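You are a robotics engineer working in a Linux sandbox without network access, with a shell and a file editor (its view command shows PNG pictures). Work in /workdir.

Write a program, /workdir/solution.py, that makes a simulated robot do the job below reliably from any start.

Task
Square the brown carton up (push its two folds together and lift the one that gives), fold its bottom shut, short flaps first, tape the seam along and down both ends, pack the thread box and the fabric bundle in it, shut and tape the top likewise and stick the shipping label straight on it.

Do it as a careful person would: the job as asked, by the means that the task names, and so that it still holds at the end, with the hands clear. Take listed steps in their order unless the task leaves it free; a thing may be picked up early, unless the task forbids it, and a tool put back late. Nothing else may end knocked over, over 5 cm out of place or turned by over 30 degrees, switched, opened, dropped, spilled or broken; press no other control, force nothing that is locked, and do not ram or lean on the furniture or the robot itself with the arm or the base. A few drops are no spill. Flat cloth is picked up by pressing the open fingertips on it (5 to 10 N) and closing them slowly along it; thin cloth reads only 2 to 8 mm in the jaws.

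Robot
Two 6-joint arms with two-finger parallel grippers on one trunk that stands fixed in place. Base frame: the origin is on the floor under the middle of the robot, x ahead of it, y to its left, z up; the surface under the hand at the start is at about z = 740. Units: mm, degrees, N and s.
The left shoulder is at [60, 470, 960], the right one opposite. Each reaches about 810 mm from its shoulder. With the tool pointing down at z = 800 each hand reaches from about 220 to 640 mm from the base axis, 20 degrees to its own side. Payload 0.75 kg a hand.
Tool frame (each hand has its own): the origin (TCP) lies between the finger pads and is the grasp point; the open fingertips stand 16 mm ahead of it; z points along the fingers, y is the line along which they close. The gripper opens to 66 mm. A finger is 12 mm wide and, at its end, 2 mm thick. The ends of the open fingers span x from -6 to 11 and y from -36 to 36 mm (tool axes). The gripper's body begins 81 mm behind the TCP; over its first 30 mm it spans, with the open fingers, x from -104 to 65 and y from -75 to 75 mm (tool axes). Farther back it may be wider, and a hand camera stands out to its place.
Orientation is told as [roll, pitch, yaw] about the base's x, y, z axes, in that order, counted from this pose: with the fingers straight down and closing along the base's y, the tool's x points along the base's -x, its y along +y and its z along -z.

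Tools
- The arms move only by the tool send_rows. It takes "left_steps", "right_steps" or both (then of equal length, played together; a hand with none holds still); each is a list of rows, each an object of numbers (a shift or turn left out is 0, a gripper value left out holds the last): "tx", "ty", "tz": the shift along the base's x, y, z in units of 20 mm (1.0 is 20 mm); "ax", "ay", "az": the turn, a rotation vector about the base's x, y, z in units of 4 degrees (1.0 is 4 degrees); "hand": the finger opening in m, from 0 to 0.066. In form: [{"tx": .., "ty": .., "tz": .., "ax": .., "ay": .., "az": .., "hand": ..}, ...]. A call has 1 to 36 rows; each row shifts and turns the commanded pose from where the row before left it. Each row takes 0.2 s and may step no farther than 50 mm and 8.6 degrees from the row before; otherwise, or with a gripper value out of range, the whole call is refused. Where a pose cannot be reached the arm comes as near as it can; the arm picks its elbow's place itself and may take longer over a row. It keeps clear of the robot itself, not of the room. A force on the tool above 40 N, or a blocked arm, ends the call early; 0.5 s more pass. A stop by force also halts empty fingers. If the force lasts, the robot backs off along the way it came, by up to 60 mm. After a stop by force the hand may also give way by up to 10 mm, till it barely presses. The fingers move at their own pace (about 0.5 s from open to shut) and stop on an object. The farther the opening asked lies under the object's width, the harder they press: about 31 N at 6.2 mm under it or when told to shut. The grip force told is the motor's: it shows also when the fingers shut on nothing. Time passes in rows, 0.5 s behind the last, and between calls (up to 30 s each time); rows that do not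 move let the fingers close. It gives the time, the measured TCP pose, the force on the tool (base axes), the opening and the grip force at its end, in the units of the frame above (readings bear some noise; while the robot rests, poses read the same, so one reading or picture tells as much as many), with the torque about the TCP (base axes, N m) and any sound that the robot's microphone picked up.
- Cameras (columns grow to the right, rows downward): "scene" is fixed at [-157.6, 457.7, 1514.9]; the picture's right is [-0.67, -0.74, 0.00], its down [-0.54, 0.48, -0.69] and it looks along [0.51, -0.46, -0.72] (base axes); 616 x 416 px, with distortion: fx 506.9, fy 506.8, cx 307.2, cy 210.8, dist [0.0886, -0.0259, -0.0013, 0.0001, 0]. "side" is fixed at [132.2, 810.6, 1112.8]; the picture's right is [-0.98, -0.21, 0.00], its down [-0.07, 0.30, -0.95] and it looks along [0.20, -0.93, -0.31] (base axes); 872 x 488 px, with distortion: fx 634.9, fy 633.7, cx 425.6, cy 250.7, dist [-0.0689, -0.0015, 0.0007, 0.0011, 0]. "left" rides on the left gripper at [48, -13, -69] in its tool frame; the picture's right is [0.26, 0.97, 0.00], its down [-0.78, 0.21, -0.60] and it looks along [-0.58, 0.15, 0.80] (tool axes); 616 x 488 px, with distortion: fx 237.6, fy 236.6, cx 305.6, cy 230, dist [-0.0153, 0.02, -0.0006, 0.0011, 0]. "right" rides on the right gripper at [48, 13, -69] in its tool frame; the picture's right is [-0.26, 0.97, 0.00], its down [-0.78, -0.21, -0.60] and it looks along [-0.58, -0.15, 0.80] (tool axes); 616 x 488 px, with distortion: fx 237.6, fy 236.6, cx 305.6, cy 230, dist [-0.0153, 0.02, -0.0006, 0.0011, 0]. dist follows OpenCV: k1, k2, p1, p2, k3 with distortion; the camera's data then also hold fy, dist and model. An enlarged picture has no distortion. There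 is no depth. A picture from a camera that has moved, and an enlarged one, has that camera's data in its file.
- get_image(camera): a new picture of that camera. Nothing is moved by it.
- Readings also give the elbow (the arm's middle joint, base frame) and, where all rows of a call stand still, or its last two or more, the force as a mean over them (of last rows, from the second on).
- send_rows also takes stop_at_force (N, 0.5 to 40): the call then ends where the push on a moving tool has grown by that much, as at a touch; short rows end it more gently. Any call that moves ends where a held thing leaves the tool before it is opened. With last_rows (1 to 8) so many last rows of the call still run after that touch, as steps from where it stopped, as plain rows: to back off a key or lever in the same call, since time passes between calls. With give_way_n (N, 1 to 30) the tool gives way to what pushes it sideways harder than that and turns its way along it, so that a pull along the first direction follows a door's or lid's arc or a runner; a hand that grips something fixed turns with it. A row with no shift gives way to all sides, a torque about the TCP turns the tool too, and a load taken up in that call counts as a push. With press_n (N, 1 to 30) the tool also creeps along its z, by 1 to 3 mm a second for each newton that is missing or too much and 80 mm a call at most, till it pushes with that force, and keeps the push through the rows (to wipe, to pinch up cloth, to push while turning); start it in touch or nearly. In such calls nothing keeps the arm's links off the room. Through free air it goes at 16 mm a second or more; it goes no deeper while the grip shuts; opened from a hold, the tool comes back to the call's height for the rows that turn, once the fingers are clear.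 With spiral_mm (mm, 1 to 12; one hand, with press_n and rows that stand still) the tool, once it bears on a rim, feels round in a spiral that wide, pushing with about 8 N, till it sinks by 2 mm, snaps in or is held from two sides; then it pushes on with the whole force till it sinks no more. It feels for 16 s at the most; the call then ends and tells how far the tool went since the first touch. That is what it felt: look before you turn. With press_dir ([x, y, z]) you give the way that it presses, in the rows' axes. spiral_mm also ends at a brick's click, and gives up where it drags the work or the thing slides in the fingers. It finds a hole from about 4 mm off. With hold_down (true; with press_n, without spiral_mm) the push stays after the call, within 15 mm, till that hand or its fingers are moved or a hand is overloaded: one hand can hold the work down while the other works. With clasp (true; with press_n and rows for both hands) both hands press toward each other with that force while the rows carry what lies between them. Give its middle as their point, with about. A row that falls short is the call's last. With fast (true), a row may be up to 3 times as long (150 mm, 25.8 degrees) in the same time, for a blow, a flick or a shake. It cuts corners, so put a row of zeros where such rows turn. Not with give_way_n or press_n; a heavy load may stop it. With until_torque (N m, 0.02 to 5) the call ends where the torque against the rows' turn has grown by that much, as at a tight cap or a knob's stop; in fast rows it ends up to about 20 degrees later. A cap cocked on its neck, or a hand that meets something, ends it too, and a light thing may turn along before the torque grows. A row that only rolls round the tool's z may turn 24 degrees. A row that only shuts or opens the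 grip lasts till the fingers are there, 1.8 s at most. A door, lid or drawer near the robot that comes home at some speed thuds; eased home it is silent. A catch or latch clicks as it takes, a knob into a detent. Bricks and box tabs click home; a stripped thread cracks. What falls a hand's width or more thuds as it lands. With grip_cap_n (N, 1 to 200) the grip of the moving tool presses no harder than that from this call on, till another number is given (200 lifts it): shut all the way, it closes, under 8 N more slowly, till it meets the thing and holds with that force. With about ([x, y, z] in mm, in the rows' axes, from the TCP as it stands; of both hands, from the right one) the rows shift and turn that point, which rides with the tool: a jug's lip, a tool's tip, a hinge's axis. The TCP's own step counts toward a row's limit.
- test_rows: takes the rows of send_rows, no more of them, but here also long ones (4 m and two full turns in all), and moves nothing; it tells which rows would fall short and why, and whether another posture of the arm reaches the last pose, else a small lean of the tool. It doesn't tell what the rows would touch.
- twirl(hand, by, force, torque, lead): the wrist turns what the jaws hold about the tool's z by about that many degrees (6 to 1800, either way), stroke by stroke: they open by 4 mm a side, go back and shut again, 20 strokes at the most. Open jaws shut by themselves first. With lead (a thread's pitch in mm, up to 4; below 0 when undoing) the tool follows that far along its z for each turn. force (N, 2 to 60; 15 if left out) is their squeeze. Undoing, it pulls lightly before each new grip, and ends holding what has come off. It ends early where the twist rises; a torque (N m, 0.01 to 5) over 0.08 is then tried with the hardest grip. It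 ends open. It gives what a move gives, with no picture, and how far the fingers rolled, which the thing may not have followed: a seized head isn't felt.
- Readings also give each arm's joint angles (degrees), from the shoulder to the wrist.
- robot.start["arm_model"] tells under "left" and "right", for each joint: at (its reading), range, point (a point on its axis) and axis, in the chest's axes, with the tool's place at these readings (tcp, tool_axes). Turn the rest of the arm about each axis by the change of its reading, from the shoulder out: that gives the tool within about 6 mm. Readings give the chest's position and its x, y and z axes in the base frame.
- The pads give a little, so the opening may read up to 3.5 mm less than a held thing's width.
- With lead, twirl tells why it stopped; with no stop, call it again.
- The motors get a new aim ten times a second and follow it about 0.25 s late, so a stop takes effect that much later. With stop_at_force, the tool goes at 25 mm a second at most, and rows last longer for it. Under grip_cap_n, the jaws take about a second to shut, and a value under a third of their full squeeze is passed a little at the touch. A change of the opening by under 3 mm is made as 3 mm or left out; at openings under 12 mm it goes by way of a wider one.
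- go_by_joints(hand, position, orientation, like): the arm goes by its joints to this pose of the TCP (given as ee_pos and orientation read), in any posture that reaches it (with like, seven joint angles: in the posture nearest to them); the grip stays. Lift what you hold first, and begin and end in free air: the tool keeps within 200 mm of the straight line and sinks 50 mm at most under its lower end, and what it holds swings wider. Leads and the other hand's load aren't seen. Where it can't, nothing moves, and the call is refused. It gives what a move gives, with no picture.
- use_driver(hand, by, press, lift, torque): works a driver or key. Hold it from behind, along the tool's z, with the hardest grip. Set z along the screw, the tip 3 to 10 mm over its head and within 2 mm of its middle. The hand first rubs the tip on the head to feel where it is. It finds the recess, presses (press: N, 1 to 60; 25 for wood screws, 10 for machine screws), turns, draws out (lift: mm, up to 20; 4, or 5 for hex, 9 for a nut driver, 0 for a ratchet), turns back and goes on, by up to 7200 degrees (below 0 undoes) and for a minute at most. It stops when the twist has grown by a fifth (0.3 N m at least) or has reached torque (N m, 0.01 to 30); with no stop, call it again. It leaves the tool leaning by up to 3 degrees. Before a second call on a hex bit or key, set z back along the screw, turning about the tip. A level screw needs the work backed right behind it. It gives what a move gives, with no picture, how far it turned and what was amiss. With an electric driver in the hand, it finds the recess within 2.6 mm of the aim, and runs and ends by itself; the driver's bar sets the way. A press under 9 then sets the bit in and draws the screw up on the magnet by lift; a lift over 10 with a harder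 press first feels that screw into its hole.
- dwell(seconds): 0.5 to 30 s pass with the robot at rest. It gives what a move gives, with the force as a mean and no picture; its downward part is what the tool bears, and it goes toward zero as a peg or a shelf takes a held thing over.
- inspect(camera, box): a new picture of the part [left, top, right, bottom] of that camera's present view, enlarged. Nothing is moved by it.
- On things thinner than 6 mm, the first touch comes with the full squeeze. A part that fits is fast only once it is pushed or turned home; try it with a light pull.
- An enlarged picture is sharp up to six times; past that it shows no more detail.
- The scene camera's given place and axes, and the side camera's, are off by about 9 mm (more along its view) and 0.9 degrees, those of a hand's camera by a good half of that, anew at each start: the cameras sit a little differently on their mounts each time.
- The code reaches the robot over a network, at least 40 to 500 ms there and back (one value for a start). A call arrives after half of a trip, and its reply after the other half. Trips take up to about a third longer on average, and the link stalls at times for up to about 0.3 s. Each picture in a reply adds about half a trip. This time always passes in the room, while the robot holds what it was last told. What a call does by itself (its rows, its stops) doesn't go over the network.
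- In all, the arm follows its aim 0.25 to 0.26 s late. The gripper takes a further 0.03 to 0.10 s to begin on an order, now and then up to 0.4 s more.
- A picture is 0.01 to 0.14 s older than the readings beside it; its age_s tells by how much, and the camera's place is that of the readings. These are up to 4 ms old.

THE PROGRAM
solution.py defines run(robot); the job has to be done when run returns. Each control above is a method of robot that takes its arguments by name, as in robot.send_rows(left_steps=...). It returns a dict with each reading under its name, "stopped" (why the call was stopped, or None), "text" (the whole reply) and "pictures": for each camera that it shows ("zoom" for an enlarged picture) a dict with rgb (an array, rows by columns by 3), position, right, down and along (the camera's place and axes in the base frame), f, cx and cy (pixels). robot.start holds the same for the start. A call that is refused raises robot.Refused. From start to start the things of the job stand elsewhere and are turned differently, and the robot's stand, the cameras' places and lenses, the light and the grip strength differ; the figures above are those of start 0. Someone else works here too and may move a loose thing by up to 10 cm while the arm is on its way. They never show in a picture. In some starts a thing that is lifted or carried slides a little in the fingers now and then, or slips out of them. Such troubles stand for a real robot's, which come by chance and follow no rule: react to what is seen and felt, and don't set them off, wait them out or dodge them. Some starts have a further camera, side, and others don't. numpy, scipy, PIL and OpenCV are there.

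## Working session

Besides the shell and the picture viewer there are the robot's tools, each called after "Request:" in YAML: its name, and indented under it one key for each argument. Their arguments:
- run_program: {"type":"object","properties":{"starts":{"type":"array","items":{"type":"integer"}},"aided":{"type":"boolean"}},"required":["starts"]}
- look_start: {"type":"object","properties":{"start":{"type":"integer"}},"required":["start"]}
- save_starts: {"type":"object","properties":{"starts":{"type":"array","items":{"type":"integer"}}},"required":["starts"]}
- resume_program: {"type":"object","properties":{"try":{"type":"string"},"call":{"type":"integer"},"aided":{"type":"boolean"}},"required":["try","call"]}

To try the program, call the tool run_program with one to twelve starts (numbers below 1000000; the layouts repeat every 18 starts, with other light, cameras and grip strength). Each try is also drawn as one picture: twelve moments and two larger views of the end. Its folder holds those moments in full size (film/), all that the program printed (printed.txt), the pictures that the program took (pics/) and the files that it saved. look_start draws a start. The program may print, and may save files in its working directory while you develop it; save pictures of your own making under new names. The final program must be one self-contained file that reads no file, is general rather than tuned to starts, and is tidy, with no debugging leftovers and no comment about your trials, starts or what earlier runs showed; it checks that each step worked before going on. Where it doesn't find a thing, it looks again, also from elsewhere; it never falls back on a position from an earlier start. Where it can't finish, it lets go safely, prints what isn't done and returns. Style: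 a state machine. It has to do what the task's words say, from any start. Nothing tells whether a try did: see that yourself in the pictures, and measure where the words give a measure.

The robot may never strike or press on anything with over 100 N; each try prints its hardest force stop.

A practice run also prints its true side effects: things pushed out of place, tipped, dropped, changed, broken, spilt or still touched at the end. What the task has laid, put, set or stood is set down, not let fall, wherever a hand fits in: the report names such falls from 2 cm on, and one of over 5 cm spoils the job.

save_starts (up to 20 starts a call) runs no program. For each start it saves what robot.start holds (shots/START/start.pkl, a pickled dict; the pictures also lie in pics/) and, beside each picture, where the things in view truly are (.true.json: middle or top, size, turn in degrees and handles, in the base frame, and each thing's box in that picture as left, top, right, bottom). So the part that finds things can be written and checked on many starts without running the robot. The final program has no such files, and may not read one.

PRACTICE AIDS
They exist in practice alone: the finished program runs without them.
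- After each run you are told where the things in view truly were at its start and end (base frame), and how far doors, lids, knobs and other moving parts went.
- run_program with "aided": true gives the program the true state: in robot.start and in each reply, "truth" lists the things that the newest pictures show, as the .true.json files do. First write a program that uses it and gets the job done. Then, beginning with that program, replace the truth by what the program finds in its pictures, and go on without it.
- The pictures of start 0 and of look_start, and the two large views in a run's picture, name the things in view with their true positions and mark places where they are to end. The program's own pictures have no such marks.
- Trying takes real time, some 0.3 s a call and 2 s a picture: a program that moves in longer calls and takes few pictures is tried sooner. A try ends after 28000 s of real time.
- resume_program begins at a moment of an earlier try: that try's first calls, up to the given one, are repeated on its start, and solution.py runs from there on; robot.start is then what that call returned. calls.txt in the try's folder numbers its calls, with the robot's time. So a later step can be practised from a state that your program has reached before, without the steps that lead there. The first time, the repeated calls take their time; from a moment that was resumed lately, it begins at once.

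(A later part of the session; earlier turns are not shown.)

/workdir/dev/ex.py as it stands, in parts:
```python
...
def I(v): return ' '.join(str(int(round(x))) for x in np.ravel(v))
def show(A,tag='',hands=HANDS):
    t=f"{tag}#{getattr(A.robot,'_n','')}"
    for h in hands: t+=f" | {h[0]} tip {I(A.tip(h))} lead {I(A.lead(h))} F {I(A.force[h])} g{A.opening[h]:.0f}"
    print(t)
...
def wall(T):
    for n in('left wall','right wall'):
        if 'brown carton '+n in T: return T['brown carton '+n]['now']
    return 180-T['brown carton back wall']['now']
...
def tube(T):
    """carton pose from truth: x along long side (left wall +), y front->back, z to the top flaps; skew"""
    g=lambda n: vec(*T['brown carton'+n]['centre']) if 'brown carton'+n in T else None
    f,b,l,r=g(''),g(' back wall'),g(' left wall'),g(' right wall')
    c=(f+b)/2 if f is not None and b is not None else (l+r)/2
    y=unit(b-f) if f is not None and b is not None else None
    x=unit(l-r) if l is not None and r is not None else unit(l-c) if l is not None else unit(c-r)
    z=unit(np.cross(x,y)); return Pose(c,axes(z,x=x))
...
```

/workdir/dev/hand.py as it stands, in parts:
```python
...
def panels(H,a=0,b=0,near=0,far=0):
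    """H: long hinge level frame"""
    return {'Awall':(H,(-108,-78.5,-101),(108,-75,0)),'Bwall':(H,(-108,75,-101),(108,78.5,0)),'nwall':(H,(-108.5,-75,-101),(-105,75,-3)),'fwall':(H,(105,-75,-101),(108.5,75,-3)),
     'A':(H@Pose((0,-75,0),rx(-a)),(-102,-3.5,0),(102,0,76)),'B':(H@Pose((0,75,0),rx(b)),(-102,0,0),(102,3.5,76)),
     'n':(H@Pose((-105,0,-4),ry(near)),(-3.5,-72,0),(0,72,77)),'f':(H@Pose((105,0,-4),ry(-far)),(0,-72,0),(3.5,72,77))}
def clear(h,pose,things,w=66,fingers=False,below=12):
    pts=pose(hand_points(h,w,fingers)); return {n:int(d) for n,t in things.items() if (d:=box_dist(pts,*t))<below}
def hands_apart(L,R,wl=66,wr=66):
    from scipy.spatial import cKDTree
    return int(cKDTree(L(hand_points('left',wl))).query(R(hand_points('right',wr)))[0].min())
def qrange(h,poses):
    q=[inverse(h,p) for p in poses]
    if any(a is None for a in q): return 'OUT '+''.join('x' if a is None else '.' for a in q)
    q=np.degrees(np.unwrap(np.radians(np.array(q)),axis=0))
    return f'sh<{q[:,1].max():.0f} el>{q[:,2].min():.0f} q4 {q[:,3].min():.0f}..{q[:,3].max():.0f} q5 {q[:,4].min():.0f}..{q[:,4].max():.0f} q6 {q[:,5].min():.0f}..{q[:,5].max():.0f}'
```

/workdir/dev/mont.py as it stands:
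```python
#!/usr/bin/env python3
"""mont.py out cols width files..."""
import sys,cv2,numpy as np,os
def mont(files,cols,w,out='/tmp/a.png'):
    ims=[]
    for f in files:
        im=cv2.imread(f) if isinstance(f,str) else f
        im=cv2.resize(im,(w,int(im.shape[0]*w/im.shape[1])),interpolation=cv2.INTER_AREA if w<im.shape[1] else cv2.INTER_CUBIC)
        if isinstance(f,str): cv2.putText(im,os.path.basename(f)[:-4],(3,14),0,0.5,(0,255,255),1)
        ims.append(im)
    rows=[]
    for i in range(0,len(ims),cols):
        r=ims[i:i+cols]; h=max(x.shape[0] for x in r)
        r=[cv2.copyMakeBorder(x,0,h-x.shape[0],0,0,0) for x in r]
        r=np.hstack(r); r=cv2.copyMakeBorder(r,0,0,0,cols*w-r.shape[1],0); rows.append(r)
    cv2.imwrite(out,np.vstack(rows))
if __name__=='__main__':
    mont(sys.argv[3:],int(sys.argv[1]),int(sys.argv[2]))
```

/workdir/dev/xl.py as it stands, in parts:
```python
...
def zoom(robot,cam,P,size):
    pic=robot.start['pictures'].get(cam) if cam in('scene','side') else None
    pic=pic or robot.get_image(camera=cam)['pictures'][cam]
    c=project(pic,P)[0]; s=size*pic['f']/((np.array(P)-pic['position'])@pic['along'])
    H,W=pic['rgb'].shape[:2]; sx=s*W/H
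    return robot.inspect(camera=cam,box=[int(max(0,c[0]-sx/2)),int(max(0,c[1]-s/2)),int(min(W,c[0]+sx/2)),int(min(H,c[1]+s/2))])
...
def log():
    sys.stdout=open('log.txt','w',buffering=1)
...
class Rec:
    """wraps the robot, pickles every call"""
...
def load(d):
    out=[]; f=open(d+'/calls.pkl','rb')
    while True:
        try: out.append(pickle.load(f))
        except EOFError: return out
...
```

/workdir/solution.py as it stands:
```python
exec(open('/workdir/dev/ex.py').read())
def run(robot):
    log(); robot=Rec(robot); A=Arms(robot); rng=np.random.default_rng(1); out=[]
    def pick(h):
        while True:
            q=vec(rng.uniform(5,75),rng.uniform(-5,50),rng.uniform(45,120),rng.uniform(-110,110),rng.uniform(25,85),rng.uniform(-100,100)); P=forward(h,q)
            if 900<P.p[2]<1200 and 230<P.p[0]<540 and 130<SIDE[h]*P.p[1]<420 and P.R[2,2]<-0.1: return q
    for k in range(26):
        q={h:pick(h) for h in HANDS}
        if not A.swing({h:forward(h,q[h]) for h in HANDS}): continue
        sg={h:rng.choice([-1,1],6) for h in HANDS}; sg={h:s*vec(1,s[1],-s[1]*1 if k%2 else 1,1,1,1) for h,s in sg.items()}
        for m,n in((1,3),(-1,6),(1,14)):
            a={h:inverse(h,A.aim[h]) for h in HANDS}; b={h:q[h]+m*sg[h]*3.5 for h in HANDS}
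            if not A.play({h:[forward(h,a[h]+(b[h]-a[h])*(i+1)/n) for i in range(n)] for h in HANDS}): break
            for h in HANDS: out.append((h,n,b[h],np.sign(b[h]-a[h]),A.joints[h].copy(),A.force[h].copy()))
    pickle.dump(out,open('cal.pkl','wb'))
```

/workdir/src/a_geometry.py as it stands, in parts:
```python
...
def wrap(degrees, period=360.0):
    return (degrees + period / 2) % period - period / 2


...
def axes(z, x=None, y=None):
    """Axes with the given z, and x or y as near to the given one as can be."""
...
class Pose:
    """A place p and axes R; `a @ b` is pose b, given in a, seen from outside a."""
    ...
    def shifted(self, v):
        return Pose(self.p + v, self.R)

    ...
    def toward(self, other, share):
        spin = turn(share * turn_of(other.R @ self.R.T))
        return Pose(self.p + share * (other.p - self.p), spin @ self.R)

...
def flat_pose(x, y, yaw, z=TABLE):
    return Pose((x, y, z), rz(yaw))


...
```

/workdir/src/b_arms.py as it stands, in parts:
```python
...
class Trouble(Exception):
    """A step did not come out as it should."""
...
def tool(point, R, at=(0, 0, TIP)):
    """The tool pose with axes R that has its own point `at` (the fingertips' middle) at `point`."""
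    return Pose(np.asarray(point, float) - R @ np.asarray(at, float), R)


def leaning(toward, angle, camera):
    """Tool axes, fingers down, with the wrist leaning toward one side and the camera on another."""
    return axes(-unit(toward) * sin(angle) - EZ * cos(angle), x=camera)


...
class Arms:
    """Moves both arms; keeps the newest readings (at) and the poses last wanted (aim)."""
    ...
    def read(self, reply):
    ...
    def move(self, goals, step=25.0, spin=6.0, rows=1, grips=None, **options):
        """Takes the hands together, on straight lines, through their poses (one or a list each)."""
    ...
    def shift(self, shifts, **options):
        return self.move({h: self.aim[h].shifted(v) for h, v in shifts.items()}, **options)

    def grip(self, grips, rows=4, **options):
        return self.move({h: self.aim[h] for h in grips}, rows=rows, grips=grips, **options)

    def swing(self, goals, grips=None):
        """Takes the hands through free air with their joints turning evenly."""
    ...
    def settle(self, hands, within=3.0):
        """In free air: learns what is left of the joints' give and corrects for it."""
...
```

View /workdir/start0/pics/000_scene.png

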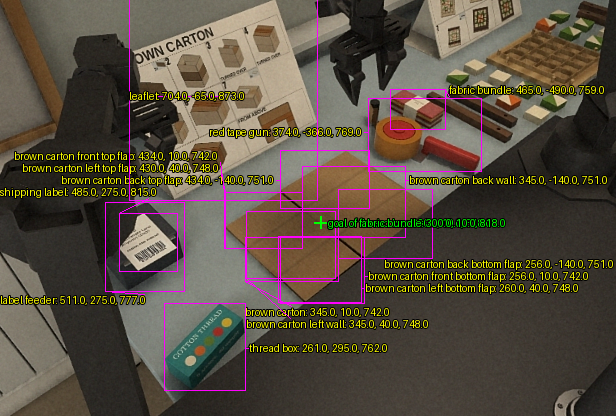

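```bash
cd /workdir; for r in 033 034 040; do echo "=== $r"; cat runs/${r}_start0/solution.py; cat runs/${r}_start0/log.txt; done; cat runs/037_start0/log.txt; python3 -c "
import json;d=json.load(open('shots/0/pics/000_scene.true.json'));print(d.keys())
for t in d[list(d.keys())[-1]][:16]: print(t)" | cut -c1-330
```

```text
=== 033
exec(open('/workdir/dev/ex.py').read())
def run(robot):
    log(); robot=Rec(robot); A=Arms(robot)
    T=tb(A,'start'); c=T['B'].p; B=Pose(c+(0,0,50.5),rz(wrap(T['B'].yaw,180)))
    A.shift({h:(0,SIDE[h]*20,30) for h in HANDS})
    def gap(z): return B@tool((0,12,z),lean('right',15,-EY))
    def Lr(out): return rx(-out)@axes((sin(45),0,-cos(45)),x=(1,0,0))
    def fb(a,r=55,out=25): return B@tool((-55,75-r*sin(a)+4.5*cos(a),r*cos(a)+4.5*sin(a)),Lr(out))
    def fa(a,r=55): return B@tool((35,-(75-r*sin(a)+3.5*cos(a)),r*cos(a)+3.5*sin(a)),lean('right',35,-EY),(-5,0,TIP))
    print([int(ease('right',p)) for p in(gap(110),gap(-15),fa(0),fa(90))],[int(ease('left',p)) for p in(fb(0),fb(90),fb(90,out=0))])
    g={'right':gap(115),'left':fb(0).shifted((0,35,60))}; A.swing(g,grips={'right':20,'left':0})
    g={'right':gap(40),'left':fb(0).shifted((0,25,0))}; A.move(g,step=15); A.settle(g); show(A,'above')
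    A.shift({'right':(0,0,-42)},step=8); show(A,'in gap'); A.grip({'right':62},rows=6); show(A,'spread'); tb(A,'',('scene',))
    A.shift({'right':(0,0,-16)},step=5); show(A,'down'); tb(A,'',('scene',)); zoom(robot,'scene',c+(0,0,70),350)
    if not A.move({'left':[fb(a) for a in range(0,51,10)]},step=6): return
    show(A,'B 50'); T=tb(A,'',('scene',)); zoom(robot,'scene',c+(0,0,70),350)
    if T['brown carton back bottom flap']['now']<30: return
    A.grip({'right':20},rows=3); A.shift({'right':(0,-25,130)}); tb(A,'out',('scene',))
    A.move({'left':[fb(a).shifted((0,0,-4)) for a in range(60,91,10)]+[fb(90).shifted((0,0,-14))]},step=6); show(A,'B 90'); tb(A,'',('scene',))
    A.move({'right':[fa(0).shifted((0,-30,60)),fa(0).shifted((0,-25,0))]},grips={'right':40})
    if not A.move({'right':[fa(a).shifted((0,0,-4)) for a in range(0,91,10)]+[fa(90).shifted((0,0,-14))]},step=8): return
    show(A,'A 90'); tb(A,'',('scene',))
    hold=B@tool((-70,0,3.5),Lr(0),(-4,0,TIP))
    A.shift({'left':(0,0,20)},step=8); A.move({'left':hold.shifted((0,0,8))},grips={'left':66},step=6,spin=3); A.shift({'left':(0,0,-26)},step=8)
    A.shift({'right':(0,-30,60)}); show(A,'held'); tb(A,''); zoom(robot,'scene',c+(0,0,70),350)
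   T start c 421 -20 866 x -100 0 0 z 0 0 -100 kw=93 fbf=-6 lbf=78 lw=87 rbf=79 rw=87
[-90, 27, 46, 37] [30, 30, 36]
  !! 4 ['right hand orow 25 (row 25: the arm is stretched; short by 3.0 mm and 2.0 degrees)']
above#7 | l tip 367 85 971 lead 1 -4 -16 F 1 0 5 g0 | r tip 421 -8 956 lead 1 0 27 F -2 -2 -8 g20
in gap#8 | l tip 367 86 970 lead 1 -4 -15 F 1 1 4 g0 | r tip 421 -8 920 lead 1 1 21 F 16 20 3 g20
spread#9 | l tip 366 86 969 lead 1 -4 -15 F 0 1 3 g0 | r tip 421 -8 934 lead 1 1 7 F 5 6 5 g61
   T  c 421 -19 866 x -100 -1 0 z 0 0 -100 ktf=2 kw=93 fbf=-6 lbf=67 lw=87 rbf=68 rw=87
down#11 | l tip 366 86 969 lead 1 -4 -14 F 0 1 3 g0 | r tip 422 -5 931 lead 1 -2 -6 F 11 13 14 g58
   T  c 421 -16 866 x -100 0 0 z 0 0 -100 ktf=3 kw=93 fbf=-6 lbf=71 lw=87 rbf=70 rw=87
B 50#15 | l tip 374 32 973 lead -8 -16 -17 F -5 25 7 g0 | r tip 435 -19 930 lead -12 12 -5 F 11 -2 14 g58
   T  c 434 -31 866 x -99 -12 0 z 0 0 -100 kbf=8 ktf=-3 kw=90 fbf=-6 ftf=4 lbf=72 lw=90 rbf=70 rw=90
=== 034
exec(open('/workdir/dev/ex.py').read())
def run(robot):
    log(); robot=Rec(robot); A=Arms(robot)
    T=tb(A,'start'); c=T['B'].p
    hinge=c+(0,-75,50.5); p=A.aim['right'].shifted((0,0,-8))
    A.move({'right':[p.turned((a,0,0),hinge) for a in range(5,66,5)]}); robot.dwell(seconds=1.5); show(A,'bent'); tb(A,'',('scene',))
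    A.move({'right':[p.turned((a,0,0),hinge) for a in range(60,9,-10)]})
    A.grip({'left':50,'right':50}); A.shift({h:-50*A.at[h].R[:,2] for h in HANDS})
    T=tb(A,'free'); c=T['B'].p; B=Pose(c+(0,0,50.5),rz(wrap(T['B'].yaw,180)))
    A.shift({h:(0,SIDE[h]*20,30) for h in HANDS})
    def gap(z): return B@tool((0,12,z),lean('right',22,-EY))
    def Lr(out): return rx(-out)@axes((sin(45),0,-cos(45)),x=(1,0,0))
    def fb(a,r=55,out=25): return B@tool((-55,75-r*sin(a)+4.5*cos(a),r*cos(a)+4.5*sin(a)),Lr(out))
    def fa(a,r=55): return B@tool((35,-(75-r*sin(a)+3.5*cos(a)),r*cos(a)+3.5*sin(a)),lean('right',35,-EY),(-5,0,TIP))
    print([int(ease('right',p)) for p in(gap(95),gap(-15),fa(0),fa(90))],[int(ease('left',p)) for p in(fb(0),fb(90),fb(90,out=0))])
    g={'right':gap(95).shifted((0,-25,0)),'left':fb(0).shifted((0,35,60))}; A.swing(g,grips={'right':20,'left':0})
    g={'right':gap(40),'left':fb(0).shifted((0,25,0))}; A.move(g,step=15); A.settle(g); show(A,'above')
    A.shift({'right':(0,0,-40)},step=8); A.settle({'right':gap(0)},within=4); show(A,'in gap'); A.grip({'right':66},rows=8,grip_cap_n=7); show(A,'spread'); tb(A,'',('scene',))
    p=A.at['right'].shifted((0,0,-19)); A.shift({'right':(0,0,-22)},step=5); A.settle({'right':p},within=4); show(A,'down'); tb(A,'',('scene',)); zoom(robot,'scene',c+(0,0,70),350)
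    if not A.move({'left':[fb(a) for a in range(0,51,10)]},step=6): return
    show(A,'B 50'); T=tb(A,'',('scene',)); zoom(robot,'scene',c+(0,0,70),350)
    if T['brown carton back bottom flap']['now']<30: return
    A.grip({'right':20},rows=3); A.shift({'right':(0,-25,130)}); tb(A,'out',('scene',))
    A.move({'left':[fb(a).shifted((0,0,-4)) for a in range(60,91,10)]+[fb(90).shifted((0,0,-14))]},step=6); show(A,'B 90'); tb(A,'',('scene',))
    A.move({'right':[fa(0).shifted((0,-30,60)),fa(0).shifted((0,-25,0))]},grips={'right':40})
    if not A.move({'right':[fa(a).shifted((0,0,-4)) for a in range(0,91,10)]+[fa(90).shifted((0,0,-14))]},step=8): return
    show(A,'A 90'); tb(A,'',('scene',))
    hold=B@tool((-70,0,3.5),Lr(0),(-4,0,TIP))
    A.shift({'left':(0,0,20)},step=8); A.move({'left':hold.shifted((0,0,8))},grips={'left':66},step=6,spin=3); A.shift({'left':(0,0,-26)},step=8)
    A.shift({'right':(0,-30,60)}); show(A,'held'); tb(A,''); zoom(robot,'scene',c+(0,0,70),350)
   T start c 419 -32 874 x -100 3 -1 z 1 -7 -100 kbf=-4 kw=93 fbf=-17 lbf=78 lw=87 rbf=80 rw=87
bent#4 | l tip 393 54 960 lead -1 0 3 F 0 -1 5 g2 | r tip 437 -141 931 lead -1 0 3 F 2 4 2 g3
   T  c 419 -30 868 x -100 4 0 z 0 -2 -100 kbf=-6 kw=93 fbf=-75 lbf=78 lw=87 rbf=80 rw=87
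   T free c 417 -32 866 x -100 5 0 z 0 0 -100 kw=93 fbf=-31 lbf=78 lw=87 rbf=80 rw=87
[33, 35, 50, 40] [27, 28, 36]
above#16 | l tip 365 75 970 lead -1 -5 7 F -3 10 0 g0 | r tip 417 -21 952 lead -2 2 10 F 7 8 3 g20
in gap#19 | l tip 365 75 970 lead -1 -4 7 F -2 7 0 g0 | r tip 416 -22 913 lead 0 5 8 F -13 -12 -4 g20
spread#20 | l tip 366 74 971 lead -1 -3 6 F -1 4 1 g0 | r tip 418 -16 937 lead -1 0 -16 F -7 -5 13 g61
   T  c 417 -28 866 x -100 5 0 z 0 0 -100 ktf=3 kw=93 fbf=-31 ftf=-3 lbf=60 lw=87 rbf=60 rw=87
down#25 | l tip 366 74 971 lead -1 -3 6 F -2 3 1 g0 | r tip 418 -19 931 lead -2 -6 -41 F -12 -11 24 g55
   T  c 417 -30 866 x -100 4 0 z 0 0 -100 kw=93 fbf=-31 lbf=66 lw=87 rbf=65 rw=87
  !! 29 ['stopped in row 13 (right hand): the force on the tool passed its limit at 44 N (the readin']
=== 040
exec(open('/workdir/dev/ex.py').read())
def run(robot):
    log(); robot=Rec(robot); A=Arms(robot)
    A.aim['right']=A.aim['right'].shifted((-6,1,-3)); A.aim['left']=A.aim['left'].shifted((-3,5,-22))
    def frame(tag,cams=('scene','side')):
        T=tb(A,tag,cams); return T,Pose(T['B'].p+(0,0,54),rz(wrap(T['B'].yaw,180)))
    def see(tag,x=0,z=10):
        show(A,tag); T,_=frame(''); gunpose(A,T); zoom(robot,'side',B((x,0,z)),200)
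    T,B=frame('start'); G,HOLD=gunpose(A,T)
    def hand(x,z,psi): return B@Pose((x,0,z),ry(psi)@GUNUP)@Pose(-ROLLER)@HOLD
    print(I(A.aim['right'].p),I(hand(35,12,-15).p))
    A.move({'right':hand(-15,9,-10)},step=5); see('mid')
    side=B@tool((20,52,0),lean('left',40,-EY)); print(ease('left',side))
    A.shift({'left':(-30,10,55)},step=12); see('left off')
    A.move({'left':[A.aim['left'].shifted((0,110,10)),side.shifted((0,50,50)),side.shifted((0,0,15))]}); A.settle({'left':side.shifted((0,0,15))},within=5); A.shift({'left':(0,0,-45)},step=8); see('left on')
    if not A.move({'right':[hand(-70,9,-30),hand(-110,9,-45)]},step=5,spin=3): return
    see('edge',-80)
    if not A.move({'right':[hand(-118,8,-52),hand(-119,0,-60),hand(-114,-15,-60),hand(-114,-50,-60)]},step=5,spin=3): return
    see('wall',-100,-20)
    for psi in (-45,-35,-25,-15):
        ok=A.move({'right':hand(-114,-50,psi)},spin=2); see(f'cut {psi}',-100,-20)
        if not ok: break
    A.shift({'right':(-40,0,0)},step=8); see('off',-100,-20)
   T start c 418 -38 866 x -100 7 0 z 0 0 -100 kbf=90 ktf=2 kw=91 fbf=90 ftf=2 lbf=90 lw=89 rbf=90 rw=89
     gun  roller 463 -43 930 x 32 -3 -95 z -7 -100 1 tilt 89 tcp in gun -48 -17 -6 alpha 35 twist 0
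429 -32 1117 436 -33 1124
  !! 3 ['heardrip']
mid#3 | l tip 357 -37 919 lead -3 5 -22 F 0 -1 19 g66 | r tip 413 -19 1114 lead -7 1 -1 F 11 7 12 g22
   T  c 418 -38 866 x -100 7 0 z 0 0 -100 kbf=90 ktf=2 kw=91 fbf=90 lbf=90 lw=89 rbf=90 rw=89
     gun  roller 408 -40 930 x 16 -3 -99 z -9 -100 1 tilt 89 tcp in gun -48 -17 -6 alpha 34 twist 0
35.63658781203697
left off#8 | l tip 323 -22 923 lead 0 1 28 F 4 -15 -4 g66 | r tip 412 -18 1114 lead -6 1 -1 F 10 6 11 g22
   T  c 418 -38 866 x -100 7 0 z 0 0 -100 kbf=90 ktf=2 kw=91 fbf=90 lbf=90 lw=89 rbf=90 rw=89
     gun  roller 409 -40 930 x 17 -3 -98 z -9 -100 1 tilt 89 tcp in gun -49 -17 -6 alpha 34 twist 1
  !! 13 ['left hand ourow 14 (row 14: joint 6 at its end (1 is at the shoulder); short by 4.0 mm and 3']
  !! 14 ['left hand ourow 1 (row 1: joint 6 at its end (1 is at the shoulder); short by 14.0 mm and 5.']
left on#15 | l tip 386 69 917 lead -2 4 -9 F 1 0 6 g66 | r tip 410 -18 1114 lead 0 0 0 F 6 3 10 g22
   T  c 418 -38 866 x -100 7 0 z 0 0 -100 kbf=90 ktf=2 kw=91 fbf=90 lbf=90 lw=89 rbf=90 rw=89
     gun  roller 408 -40 930 x 17 -3 -98 z -8 -100 1 tilt 89 tcp in gun -49 -18 -6 alpha 34 twist 1
  !! 20 ['heardrip, rip, rip, rip']
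  !! 21 ['right hand orow 1 (row 1: joint 6 at its end (1 is at the shoulder); short by 6.0 mm and 1.0']
   T start c 417 -32 866 x -100 5 0 z 0 0 -100 kw=93 fbf=-31 lbf=78 lw=87 rbf=80 rw=87
[49, 45, 38, 34]
above#6 | l tip 299 50 966 lead 2 -1 -21 F -1 -3 4 g66 | r tip 417 -20 952 lead -2 2 -24 F 4 3 4 g66
down#9 | l tip 349 46 964 lead 3 -3 -16 F -2 6 1 g2 | r tip 418 -19 895 lead -2 2 -27 F 3 2 6 g66
   T  c 417 -32 866 x -100 5 0 z 0 0 -100 kw=92 fbf=-31 lbf=108 lw=88 rbf=109 rw=88
B 55#11 | l tip 348 6 943 lead 2 -3 -25 F -3 12 8 g2 | r tip 417 -20 893 lead -2 2 -25 F 0 0 5 g66
   T  c 418 -32 866 x -100 5 0 z 0 0 -100 kbf=56 kw=93 fbf=-31 lbf=110 lw=87 rbf=109 rw=87
   T out c 418 -34 866 x -100 5 0 z 0 0 -100 kbf=56 kw=93 fbf=-31 ftf=2 lbf=105 lw=87 rbf=106 rw=87
B 75#17 | l tip 348 -2 931 lead 1 -2 -28 F -1 12 10 g3 | r tip 419 -64 1030 lead -2 -2 1 F -1 0 -6 g66
   T  c 418 -36 866 x -100 7 0 z 1 1 -100 kbf=71 kw=92 fbf=-31 ftf=2 lbf=88 lw=88 rbf=89 rw=88
at A#21 | l tip 349 -2 931 lead 1 -2 -28 F -2 9 10 g3 | r tip 458 -141 964 lead -2 1 -13 F 10 7 4 g66
A 90#22 | l tip 349 -2 931 lead 1 -2 -28 F 0 6 11 g3 | r tip 465 -38 945 lead -2 1 -30 F 1 2 10 g66
   T  c 418 -36 866 x -100 7 0 z 0 0 -100 kbf=71 kw=92 fbf=67 ftf=2 lbf=89 lw=88 rbf=89 rw=88
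  !! 26 ["left hand ourow 1 (row 1: the arm can't take that pose from this posture; short by 0.0 mm an"]
left out#28 | l tip 299 -2 924 lead 0 0 23 F 1 -7 -1 g14 | r tip 466 -34 936 lead 0 -3 -10 F 4 4 16 g65
   T  c 418 -36 866 x -100 7 0 z 0 0 -100 kbf=76 kw=92 fbf=76 lbf=89 lw=88 rbf=89 rw=88
held#36 | l tip 354 -33 925 lead -1 1 8 F 0 -1 9 g66 | r tip 463 -68 952 lead 2 -1 33 F 3 2 -5 g66
   T  c 418 -40 866 x -100 7 0 z 0 0 -100 kbf=82 kw=91 fbf=84 ftf=4 lbf=89 lw=89 rbf=89 rw=89
dict_keys(['time_s', 'things'])
{'name': 'brown carton', 'centre': [345.0, 10.0, 742.0], 'size': [210.0, 101.0, 4.0], 'yaw': -90.0, 'tilt': 0, 'foot_top_z': [740.0, 743.0], 'box': [245, 237, 338, 281]}
{'name': 'thread box', 'centre': [261.0, 295.0, 762.0], 'size': [125.0, 52.0, 44.0], 'yaw': -78.0, 'tilt': 0, 'foot_top_z': [740.0, 784.0], 'box': [164, 303, 245, 390]}
{'name': 'brown carton inside', 'top': [300.0, 10.0, 818.0], 'size': [198.0, 138.0], 'yaw': -90.0}
{'name': 'fabric bundle', 'centre': [465.0, -490.0, 759.0], 'size': [130.0, 54.0, 38.0], 'yaw': 2.0, 'tilt': 0, 'foot_top_z': [740.0, 778.0], 'box': [390, 89, 445, 129]}
{'name': 'shipping label', 'centre': [485.0, 275.0, 815.0], 'size': [76.0, 114.0, 0.0], 'yaw': -90.0, 'tilt': 0, 'foot_top_z': [814.0, 816.0], 'box': [119, 213, 177, 271]}
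{'name': 'label feeder', 'centre': [511.0, 275.0, 777.0], 'size': [120.0, 118.0, 75.0], 'yaw': -90.0, 'tilt': 0, 'foot_top_z': [740.0, 815.0], 'box': [105, 202, 184, 291]}
{'name': 'brown carton back wall', 'centre': [345.0, -140.0, 751.0], 'moves': 'turns', 'axis': [-1.0, 0.0, 0.0], 'pivot': [345.0, -245.0, 749.0], 'now': 178.0, 'shut_open': [90.0, 0.0], 'box': [302, 166, 405, 237]}
{'name': 'brown carton back bottom flap', 'centre': [256.0, -140.0, 751.0], 'handles': [[226.0, -174.0, 751.0]], 'moves': 'turns', 'axis': [0.0, -1.0, 0.0], 'pivot': [294.0, -140.0, 751.0], 'now': 0.0, 'shut_open': [90.0, 0.0], 'box': [338, 189, 432, 258]}
{'name': 'brown carton back top flap', 'centre': [434.0, -140.0, 751.0], 'handles': [[464.0, -140.0, 751.0]], 'moves': 'turns', 'axis': [0.0, 1.0, 0.0], 'pivot': [396.0, -140.0, 751.0], 'now': 0.0, 'shut_open': [90.0, 0.0], 'box': [280, 150, 369, 208]}
{'name': 'brown carton left top flap', 'centre': [430.0, 40.0, 748.0], 'handles': [[460.0, 40.0, 748.0]], 'moves': 'turns', 'axis': [0.0, 1.0, -0.03], 'pivot': [392.0, 40.0, 748.0], 'now': 0.0, 'shut_open': [90.0, 0.0], 'box': [225, 192, 302, 248]}
{'name': 'brown carton front bottom flap', 'centre': [256.0, 10.0, 742.0], 'handles': [[226.0, 44.0, 742.0]], 'moves': 'turns', 'axis': [0.0, 1.0, 0.0], 'pivot': [294.0, 10.0, 742.0], 'now': 0.0, 'shut_open': [90.0, 0.0], 'box': [280, 237, 364, 303]}
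{'name': 'brown carton left wall', 'centre': [345.0, 40.0, 748.0], 'moves': 'turns', 'axis': [-1.0, 0.0, 0.0], 'pivot': [345.0, -35.0, 749.0], 'now': 2.0, 'shut_open': [90.0, 0.0], 'box': [246, 211, 335, 278]}
{'name': 'brown carton front top flap', 'centre': [434.0, 10.0, 742.0], 'handles': [[464.0, 10.0, 742.0]], 'moves': 'turns', 'axis': [0.0, -1.0, 0.0], 'pivot': [396.0, 10.0, 742.0], 'now': 0.0, 'shut_open': [90.0, 0.0], 'box': [224, 192, 302, 248]}
{'name': 'brown carton left bottom flap', 'centre': [260.0, 40.0, 748.0], 'handles': [[230.0, 16.0, 749.0]], 'moves': 'turns', 'axis': [0.0, -1.0, 0.03], 'pivot': [298.0, 40.0, 748.0], 'now': 0.0, 'shut_open': [90.0, 0.0], 'box': [278, 236, 361, 302]}
{'name': 'red tape gun', 'centre': [374.0, -366.0, 769.0], 'size': [307.0, 125.0, 58.0], 'yaw': 10.0, 'tilt': 0, 'foot_top_z': [740.0, 798.0], 'handles': [[285.0, -399.0, 769.0]], 'box': [368, 98, 481, 171]}
{'name': 'leaflet', 'centre': [704.0, -65.0, 873.0], 'size': [420.0, 193.0, 265.0], 'yaw': -90.0, 'tilt': 0, 'foot_top_z': [740.0, 1005.0], 'box': [129, -2, 317, 200]}
```

```bash
cd /workdir; cat > src/c_things.py <<'E'
# ---------------------------------------------------------------- the things of the job

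CARD = 3.5                      # thickness of the carton's board
HALF = vec(105, 75)             # half the inner length and width
HEIGHT = 101.0                  # of the walls
FLAP = 76.0
# A standing carton's frame has its origin level with the upper hinges, x along the seam and away from the robot.
# Each upper flap: its turn about z, the hinge's distance and height, half its length.
FLAPS = {"left": (0, 75, 0, 102), "right": (180, 75, 0, 102), "far": (-90, 105, -4, 72), "near": (90, 105, -4, 72)}


def flap(name, angle):
    """A flap's frame: x along its hinge, y out through it, z to its edge. It is upright at 0 and shut at 90."""
    spin, out, height, _ = FLAPS[name]
    return Pose(R=rz(spin)) @ Pose((0, out, height), rx(angle))
E
cat > src/g_shut.py <<'E'
# ---------------------------------------------------------------- shutting an end

def work_place(height):
    """Where the standing carton is in easy reach of both hands and of the tape gun."""
    return flat_pose(410, -40, -25, height)


def long_flap_pinch(hand, angle):
    """A hand's hold on the upper edge of the long flap on its side."""
    x, tilt = {"left": (-35, 35), "right": (20, 0)}[hand]
    upright = Pose((x, SIDE[hand] * (HALF[1] + CARD / 2), 57), axes((sin(tilt), 0, -cos(tilt)), x=-EX))
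    return flap(hand, angle) @ flap(hand, 0).inv() @ upright


def place_carton(job):
    """Carries the open carton to the work place by its long flaps and bends the right one out of the way."""
    arms = job.arms
    box, angles = job.eyes.carton()
    splay = {"left": -10, "right": -14}
    holds = {h: long_flap_pinch(h, min(splay[h], angles[h])) for h in HANDS}
    astride = {h: box @ Pose(long_flap_pinch(h, angles[h]).p, holds[h].R) for h in HANDS}
    above = {h: p.shifted(60 * EZ) for h, p in astride.items()}
    job.must(arms.swing(above, grips=dict.fromkeys(HANDS, WIDE)), "could not get over the long flaps")
    arms.settle(HANDS)
    job.note("above")
    job.must(arms.move({h: [astride[h], box @ holds[h]] for h in HANDS}, step=10), "met something at the long flaps")
    arms.grip(dict.fromkeys(HANDS, 0), rows=5)
    job.note("pinched")
    job.must(min(arms.opening.values()) > 1, "missed a long flap")
    goal = work_place(box.p[2])
    way = [box.toward(goal, s).shifted(12 * EZ) for s in np.linspace(0, 1, 8)] + [goal.shifted(-3 * EZ)]
    job.must(arms.move({h: [p @ holds[h] for p in way] for h in HANDS}, step=14, spin=4), "could not carry the carton")
    job.note("carried")
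    bent = [goal.shifted(-6 * EZ) @ long_flap_pinch("right", a) for a in range(-20, -80, -5)]
    job.must(arms.move({"right": bent}), "could not bend the right flap out")
    job.robot.dwell(seconds=1.5)
    job.note("bent")
    arms.move({"right": [goal @ long_flap_pinch("right", a) for a in (-65, -55, -45, -35)]})
    arms.grip(dict.fromkeys(HANDS, 50))
    arms.shift({h: -50 * arms.at[h].R[:, 2] + 20 * EZ for h in HANDS})
    return fold_short_flaps


def short_flap_push(hand, angle):
    """Shut fingers on the outer face of a short flap: the left hand's on the near one, the right's on the far."""
    name, across, lean, roll = {"left": ("near", 5, (0.32, 0.09), 30), "right": ("far", 30, (-0.1, 0.53), -115)}[hand]
    spot = flap(name, angle)((0, CARD, 60)) + across * EY
    return tool(spot, axes((*lean, -1), x=rz(roll) @ EX), (2, 0, TIP))


def fold_short_flaps(job):
    """Bends both short flaps well past level, so that they stay nearly shut by themselves."""
    arms = job.arms
    box, angles = job.eyes.carton()
    first = {"left": angles["near"] - 25, "right": angles["far"] - 25}
    deepest = 138 if job.end == "bottom" else 124
    outside = {h: box @ short_flap_push(h, first[h]) for h in HANDS}
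    arms.swing({h: p.shifted(65 * EZ) for h, p in outside.items()}, grips=dict.fromkeys(HANDS, 0))
    arms.settle(HANDS)
    job.note("above")
    job.must(arms.move(outside, step=14), "met something beside the short flaps")
    arms.move({h: [box @ short_flap_push(h, a) for a in np.linspace(first[h], deepest, 16)] for h in HANDS}, step=11)
    job.robot.dwell(seconds=3)
    job.note("deep")
    arms.move({h: [box @ short_flap_push(h, a) for a in (120, 100, 80, 60)] for h in HANDS}, step=14)
    arms.shift({h: 75 * EZ for h in HANDS})
    return fold_long_flaps


def fold_long_flaps(job):
    """The right hand holds the short flaps down until the left flap covers them; then the right flap follows."""
    arms = job.arms
    box, angles = job.eyes.carton()
    job.must(min(angles["near"], angles["far"]) > 55, "the short flaps did not stay down")
    tilt, covered = (80, 75) if job.end == "bottom" else (61, 63)

    def between(height):
        return box @ tool((0, 13, height), leaning(-EY, 22, -EY))

    def edge(angle, back=0.0):
        return box @ flap("left", angle) @ Pose((-88 - back, CARD / 2, 52), axes((sin(tilt), 0, -cos(tilt)), x=EZ))

    def push(angle):
        aslant = vec(0.63, 0.77, 0)
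        return box @ tool(flap("right", angle)((-45, CARD, 55)) + 21 * EY, leaning(-aslant, 20, -aslant))

    first = angles["left"]
    arms.swing({"right": between(95).shifted(box.R @ (0, -25, 0)), "left": edge(first, 70).shifted(70 * EZ)},
               grips=dict.fromkeys(HANDS, WIDE))
    job.must(arms.move({"right": between(40), "left": edge(first, 50)}, step=15), "met something over the flaps")
    arms.settle(HANDS)
    job.note("above")
    job.must(arms.move({"right": between(-24), "left": edge(first)}, step=7), "could not press the short flaps down")
    arms.grip({"left": 0})
    job.note("down")
    job.must(arms.opening["left"] > 1, "missed the left flap")
    job.must(arms.move({"left": [edge(a).shifted(-5 * EZ) for a in np.linspace(first, 55, 12)]}, step=6), "the left flap jams")
    job.note("B55")
    arms.move({"right": [between(20).shifted(box.R @ (0, -20, 0)), between(115).shifted(box.R @ (0, -45, 0))]})
    beside = push(angles["right"]).shifted(box.R @ (0, -18, 0))
    arms.move({"left": [edge(a).shifted(-6 * EZ) for a in (65, covered)], "right": [beside.shifted(75 * EZ), beside.shifted(60 * EZ)]}, step=15)
    job.note("B75")
    job.must(arms.move({"right": beside}, step=15), "met something beside the right flap")
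    job.must(arms.move({"right": [push(a).shifted(-3 * EZ) for a in np.linspace(angles["right"], 90, 13)]}, step=8), "the right flap jams")
    job.note("A90")
    arms.grip({"left": 14})
    arms.move({"left": edge(covered, 50).shifted(8 * EZ), "right": push(90).shifted(-12 * EZ)}, step=10)
    job.note("left out")
    hold = box @ tool((-70, 0, CARD), leaning(-EX, 50, EX), (-4, 0, TIP))
    arms.move({"left": [hold.shifted(box.R @ (-50, 0, 50)), hold.shifted(22 * EZ)]}, step=15, grips={"left": WIDE})
    arms.settle(["left"])
    arms.move({"left": hold.shifted(-12 * EZ)}, step=8)
    arms.shift({"right": box.R @ (0, -40, 70)})
    job.note("held")
    return take_gun
E
cat > dev/te.py <<'E'
"""truth-based eyes + dev runner"""
class TruthEyes:
    def __init__(s,robot,arms): s.robot,s.arms=robot,arms; s.cams=('scene','side') if 'side' in robot.start.get('pictures',{'side':0}) or robot.start['t']>1 else ('scene',)
    def T(s,cams=None):
        T={}
        for c in cams or s.cams:
            try:
                for t in s.robot.get_image(camera=c).get('truth',[]): T[t['name']]=t
            except s.robot.Refused: s.cams=('scene',)
        s.last=T; return T
    def carton(s,tag='carton',cams=None):
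        T=s.T(cams); B=tube(T); end='top' if B.R[2,2]>0 else 'bottom'
        yaw=wrap(B.yaw+45,180)-45
        H=Pose(B.p+(0,0,50.5),rz(yaw)); ang={}
        for n,t in T.items():
            if n.endswith(end+' flap'):
                q=H.inv()(t['pivot']); ang[('left' if q[1]>0 else 'right') if abs(q[1])>40 else ('far' if q[0]>0 else 'near')]=t['now']
        print('   T',tag,I(H.p),'yaw',I(yaw),'tilt',I(np.degrees(np.arccos(abs(B.R[2,2])))),' '.join(f'{k}={v:.0f}' for k,v in sorted(ang.items())),'wall',I(wall(T)))
        for k in FLAPS: ang.setdefault(k,0.)
        return H,ang
class DevJob:
    def __init__(s,robot,**kw):
        s.robot=robot; s.arms=Arms(robot); s.eyes=TruthEyes(robot,s.arms); s.end='bottom'; s.look=(); s.shots=(); s.__dict__.update(kw)
    def must(s,ok,what):
        if not ok: raise Trouble(what)
    def note(s,tag):
        show(s.arms,tag)
        if s.look is True or tag in s.look:
            try: H,_=s.eyes.carton('',('scene',))
            except Exception as e: H=Pose((410,-40,880)); print('   no carton',e)
            if tag in s.shots: zoom(s.robot,'scene',H.p+(0,0,20),380)
def go(robot,first,until,**kw):
    log(); robot=Rec(robot); job=DevJob(robot,**kw); st=globals()[first]
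    try:
        while st and st.__name__!=until: print('==',st.__name__,'#',robot._n); st=st(job)
    except Trouble as t: show(job.arms,'TROUBLE '+str(t)); zoom(robot,'scene',(410,-40,880),450)
    return job
for _n in 'take_gun turn_over pack take_label'.split():
    if _n not in globals(): exec(f'def {_n}(job): return None')
E
cat >> dev/ex.py <<'E'
exec(compile(open('/workdir/dev/te.py').read(),'te.py','exec'))
E
cat > solution.py <<'E'
exec(open('/workdir/dev/ex.py').read())
def run(robot): go(robot,'place_carton','take_gun',look=True,shots=('deep','B55','held'))
E
cat > /tmp/t.py <<'E'
exec(open('/workdir/dev/ex.py').read()); exec(open('/workdir/dev/hand.py').read())
for z in(916.5,841):
  H=work_place(z)
  for h in HANDS:
    P=[H@short_flap_push(h,a) for a in range(-25,141,15)]; print(z,h,qrange(h,[P[0].shifted((0,0,65))]+P))
  print([hands_apart(H@short_flap_push('left',a),H@short_flap_push('right',a),0,0) for a in(60,90,110,138)])
  for h in HANDS: print(h,[clear(h,H@short_flap_push(h,a),{k:v for k,v in panels(H,-31,0,a,a).items() if k not in('n','f')},0,True,8) for a in(0,90,138)])
E
python3 /tmp/t.py
```

```text
916.5 left sh<39 el>56 q4 -17..-15 q5 63..84 q6 -108..-101
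916.5 right OUT x............
[34, 16, 20, 46]
left [{}, {}, {'nwall': 7}]
right [{}, {}, {}]
841 left sh<44 el>65 q4 -19..-16 q5 54..71 q6 -105..-97
841 right sh<45 el>44 q4 20..25 q5 40..71 q6 -13..-6
[34, 16, 20, 46]
left [{}, {}, {'nwall': 7}]
right [{}, {}, {}]
```

```bash
cd /workdir; python3 - <<'E'
s=open('src/g_shut.py').read()
s=s.replace("""    arms.swing({h: p.shifted(65 * EZ) for h, p in outside.items()}, grips=dict.fromkeys(HANDS, 0))
""","""    arms.swing({h: p.shifted(box.R @ (0, 85 * SIDE[h], 42)) for h, p in outside.items()}, grips=dict.fromkeys(HANDS, 0))
""")
s=s.replace("""    arms.shift({h: 75 * EZ for h in HANDS})
    return fold_long""","""    arms.shift({h: -80 * arms.aim[h].R[:, 2] for h in HANDS})
    return fold_long""")
open('src/g_shut.py','w').write(s)
E
cat > /tmp/t.py <<'E'
exec(open('/workdir/dev/ex.py').read()); exec(open('/workdir/dev/hand.py').read())
for z in(916.5,841):
  H=work_place(z)
  for h in HANDS:
    P=[H@short_flap_push(h,a) for a in range(-25,141,15)]; print(z,h,qrange(h,[P[0].shifted(H.R@(0,85*SIDE[h],42))]+P))
E
python3 /tmp/t.py
```

```text
916.5 left sh<39 el>56 q4 -17..-15 q5 63..77 q6 -110..-101
916.5 right sh<44 el>42 q4 18..22 q5 49..73 q6 -13..-2
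841 left sh<44 el>65 q4 -19..-16 q5 54..65 q6 -106..-97
841 right sh<45 el>54 q4 21..25 q5 40..61 q6 -19..-7
```

Request:
resume_program:
  try: "028_start0"
  call: 72
  aided: true

```text
start 0: the program ran to its end; ended at 178 s after 56 calls; force stops 0; side effects: mo carton back bottom is still touched; mo carton front bottom is still touched; picture: runs/042_start0/film.png
truly, at the start (base frame, mm): brown carton middle [345.0, 10.0, 742.0], turned -90.0 degrees; thread box middle [261.0, 295.0, 762.0], turned -78.0 degrees; brown carton inside top [300.0, 10.0, 818.0], turned -90.0 degrees; fabric bundle middle [465.0, -490.0, 759.0], turned 2.0 degrees; shipping label middle [485.0, 275.0, 815.0], turned -90.0 degrees; label feeder middle [511.0, 275.0, 777.0], turned -90.0 degrees; brown carton back wall middle [345.0, -140.0, 751.0], turned to 178.0 degrees (shut 90.0, open 0.0); brown carton back bottom flap middle [256.0, -140.0, 751.0], turned to 0.0 degrees (shut 90.0, open 0.0); brown carton back top flap middle [434.0, -140.0, 751.0], turned to 0.0 degrees (shut 90.0, open 0.0); brown carton left top flap middle [430.0, 40.0, 748.0], turned to 0.0 degrees (shut 90.0, open 0.0); brown carton front bottom flap middle [256.0, 10.0, 742.0], turned to 0.0 degrees (shut 90.0, open 0.0); brown carton left wall middle [345.0, 40.0, 748.0], turned to 2.0 degrees (shut 90.0, open 0.0); brown carton front top flap middle [434.0, 10.0, 742.0], turned to 0.0 degrees (shut 90.0, open 0.0); brown carton left bottom flap middle [260.0, 40.0, 748.0], turned to 0.0 degrees (shut 90.0, open 0.0); red tape gun middle [374.0, -366.0, 769.0], turned 10.0 degrees; leaflet middle [704.0, -65.0, 873.0], turned -90.0 degrees
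truly, at the end (base frame, mm): brown carton middle [385.0, -104.0, 866.0], turned -25.0 degrees; thread box middle [261.0, 295.0, 762.0], turned -78.0 degrees; brown carton inside top [417.0, -34.0, 911.0], turned -25.0 degrees; fabric bundle middle [465.0, -490.0, 759.0], turned 2.0 degrees; shipping label middle [485.0, 275.0, 815.0], turned -90.0 degrees; brown carton left bottom flap middle [357.0, -9.0, 913.0], turned to 89.7 degrees (shut 90.0, open 0.0); brown carton left wall middle [323.0, 9.0, 866.0], turned to 87.4 degrees (shut 90.0, open 0.0); brown carton front bottom flap middle [401.0, -69.0, 917.0], turned to 89.6 degrees (shut 90.0, open 0.0); brown carton back bottom flap middle [439.0, -2.0, 918.0], turned to 89.0 degrees (shut 90.0, open 0.0); brown carton right bottom flap middle [483.0, -63.0, 913.0], turned to 89.7 degrees (shut 90.0, open 0.0); brown carton back wall middle [455.0, 33.0, 866.0], turned to 92.6 degrees (shut 90.0, open 0.0); brown carton left top flap middle [323.0, 9.0, 781.0], turned to 0.0 degrees (shut 90.0, open 0.0); brown carton right wall middle [517.0, -80.0, 866.0], turned to 87.4 degrees (shut 90.0, open 0.0); brown carton front top flap middle [386.0, -103.0, 778.0], turned to 1.5 degrees (shut 90.0, open 0.0); brown carton back top flap middle [454.0, 31.0, 778.0], turned to 2.9 degrees (shut 90.0, open 0.0); leaflet middle [704.0, -65.0, 873.0], turned -90.0 degrees
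truly, parts that move: brown carton back wall turns from 90 (shut) to 0 (open) degrees: 178 at the start, 45 to 178 on the way, 92.6 at the end; brown carton back bottom flap turns from 90 (shut) to 0 (open) degrees: 0 at the start, -8.9 to 90 on the way, 89 at the end; brown carton back top flap turns from 90 (shut) to 0 (open) degrees: 0 at the start, -0.1 to 9.3 on the way, 2.9 at the end; brown carton left top flap turns from 90 (shut) to 0 (open) degrees: 0 at the start, 0 to 0 on the way, 0 at the end; brown carton front bottom flap turns from 90 (shut) to 0 (open) degrees: 0 at the start, -76.7 to 89.7 on the way, 89.6 at the end; brown carton left wall turns from 90 (shut) to 0 (open) degrees: 2 at the start, 2 to 135 on the way, 87.4 at the end; brown carton front top flap turns from 90 (shut) to 0 (open) degrees: 0 at the start, -5.2 to 1.8 on the way, 1.5 at the end; brown carton left bottom flap turns from 90 (shut) to 0 (open) degrees: 0 at the start, -13 to 128.1 on the way, 89.7 at the end
```

```bash
cd /workdir; cat runs/042_start0/log.txt
```

```text
== place_carton # 0
   T carton 339 -14 916 yaw -87 tilt 0 far=-1 left=-0 near=-1 right=0 wall 88
above#4 | l tip 412 15 1021 lead 0 0 0 F 16 -13 5 g66 | r tip 266 -38 1018 lead 1 1 0 F 5 18 5 g66
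   T  346 -27 916 yaw -92 tilt 0 far=-1 left=-0 near=0 right=0 wall 84
pinched#7 | l tip 421 15 962 lead 1 0 -3 F -11 7 0 g2 | r tip 255 -40 956 lead -2 2 0 F 5 11 0 g3
   T  342 -28 920 yaw -90 tilt 2 far=-1 left=-9 near=0 right=-11 wall 82
carried#9 | l tip 419 45 960 lead 4 2 -3 F 1 -2 7 g2 | r tip 393 -126 956 lead -1 -1 -3 F 5 7 11 g2
   T  420 -44 918 yaw -27 tilt 1 far=-1 left=-8 near=0 right=-13 wall 81
bent#12 | l tip 421 47 958 lead 2 0 -2 F -1 2 6 g2 | r tip 381 -153 925 lead -2 0 -5 F 3 2 11 g2
   T  422 -43 916 yaw -27 tilt 0 far=-1 left=-8 near=0 right=-77 wall 80
== fold_short_flaps # 16
   T carton 418 -44 916 yaw -28 tilt 0 far=-1 left=-1 near=0 right=-36 wall 80
above#20 | l tip 340 99 1008 lead 0 -1 -1 F -5 9 -3 g0 | r tip 514 -155 1008 lead -1 1 0 F -16 -9 -6 g0
   T  418 -44 916 yaw -28 tilt 0 far=-1 left=-1 near=0 right=-36 wall 80
deep#24 | l tip 366 -11 876 lead -3 1 -7 F 11 -17 1 g0 | r tip 487 -40 877 lead 1 -5 -6 F -11 -7 3 g0
   T  412 -42 916 yaw -28 tilt 0 far=133 left=-2 near=128 right=-36 wall 87
== fold_long_flaps # 29
   T carton 412 -42 916 yaw -28 tilt 0 far=77 left=-2 near=74 right=-36 wall 87
above#33 | l tip 339 84 966 lead 1 -1 0 F -1 -1 5 g66 | r tip 419 -31 958 lead 0 0 -1 F 0 -1 4 g66
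   T  412 -42 916 yaw -28 tilt 0 far=77 left=-2 near=74 right=-36 wall 87
down#36 | l tip 385 59 967 lead 0 1 -1 F -5 7 2 g2 | r tip 419 -27 898 lead 0 -3 -6 F 2 2 6 g66
   T  412 -41 916 yaw -28 tilt 0 far=106 left=-0 near=106 right=-36 wall 88
B55#38 | l tip 365 22 946 lead 0 0 -5 F -2 9 6 g2 | r tip 419 -28 897 lead 0 -3 -5 F 0 1 6 g66
   T  412 -41 916 yaw -28 tilt 0 far=107 left=54 near=107 right=-36 wall 87
B75#43 | l tip 361 15 932 lead 0 1 -7 F -2 10 8 g3 | r tip 404 -158 1021 lead -2 -1 -2 F 3 3 6 g66
   T  412 -42 917 yaw -28 tilt 0 far=89 left=72 near=88 right=-36 wall 88
A90#46 | l tip 370 23 931 lead -8 -6 -6 F 0 11 7 g2 | r tip 460 -64 943 lead -7 2 -26 F 1 -4 22 g66
   T  422 -32 916 yaw -25 tilt 0 far=89 left=73 near=89 right=60 wall 87
left out#49 | l tip 318 39 939 lead 0 0 0 F 2 -11 -7 g13 | r tip 460 -60 933 lead -7 -2 -25 F 5 2 19 g65
   T  424 -28 916 yaw -25 tilt 0 far=90 left=80 near=89 right=71 wall 87
held#53 | l tip 354 -13 920 lead -2 1 -9 F -1 -1 9 g66 | r tip 433 -96 980 lead 1 -2 -2 F 11 13 2 g66
   T  420 -36 916 yaw -25 tilt 0 far=90 left=89 near=90 right=90 wall 87
```

```bash
cd /workdir; ls runs/042_start0/pics | tail -5; python3 dev/mont.py 3 520 $(ls runs/042_start0/pics/*zoom*.png | tail -3); tail -3 runs/042_start0/calls.txt; cat runs/038_start0/solution.py
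```

```text
144_scene.png
145_scene.json
145_scene.png
146_zoom.json
146_zoom.png
126 177.2 s get_image
127 177.4 s get_image
128 177.5 s inspect
exec(open('/workdir/dev/ex.py').read())
GUNUP=np.array([[0,0,-1],[1,0,0],[0,-1,0.]]).T
ROLLER=vec(141.5,-50.5,0); HOLD=Pose((-57,-17,3),ry(-35)@DOWN)
def run(robot):
    log(); robot=Rec(robot); A=Arms(robot)
    def frame(tag,cams=('scene',)):
        T=tb(A,tag,cams); return T,Pose(T['B'].p+(0,0,54),rz(wrap(T['B'].yaw,180)))
    def gun(T): t=T.get('red tape gun',{}); print('     gun',{k:v for k,v in t.items() if k not in('box','name')})
    A.shift({'left':(0,0,-28),'right':(0,-60,80)},step=8); T,B=frame('start',('scene','side')); show(A,'')
    print(list(T))
    G=Pose((374,-366,769),rz(10)); grip=G@Pose((-48,-17,-5),ry(-5)@DOWN)
    A.swing({'right':grip.shifted((0,0,160))},grips={'right':56}); g={'right':grip.shifted((0,0,45))}; A.move(g); A.settle(g)
    A.shift({'right':(0,0,-48)},step=8); A.grip({'right':0}); show(A,'gripped',['right'])
    A.shift({'right':(0,0,300)},step=15)
    def hand(x,z,psi): return B@Pose((x,0,z),ry(psi)@GUNUP)@Pose(-ROLLER)@HOLD
    A.swing({'right':hand(90,80,-15).shifted((0,-120,0))}); g={'right':hand(90,45,-15)}; A.move(g); A.settle(g); show(A,'above'); T,_=frame('',('scene','side')); gun(T)
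    zoom(robot,'side',B((60,0,30)),260); zoom(robot,'scene',B((30,0,30)),300); robot.get_image(camera='right')
    A.shift({'right':(0,0,-55)},step=6); show(A,'down'); T,_=frame('',('scene','side')); gun(T); zoom(robot,'side',B((60,0,10)),160)
    A.shift({'right':-60*B.R[:,0]},step=5); show(A,'rolled'); T,_=frame('',('scene','side')); gun(T); zoom(robot,'side',B((60,0,10)),160); zoom(robot,'scene',B((30,0,30)),300)
    print(A.reply['text'][-600:])
```

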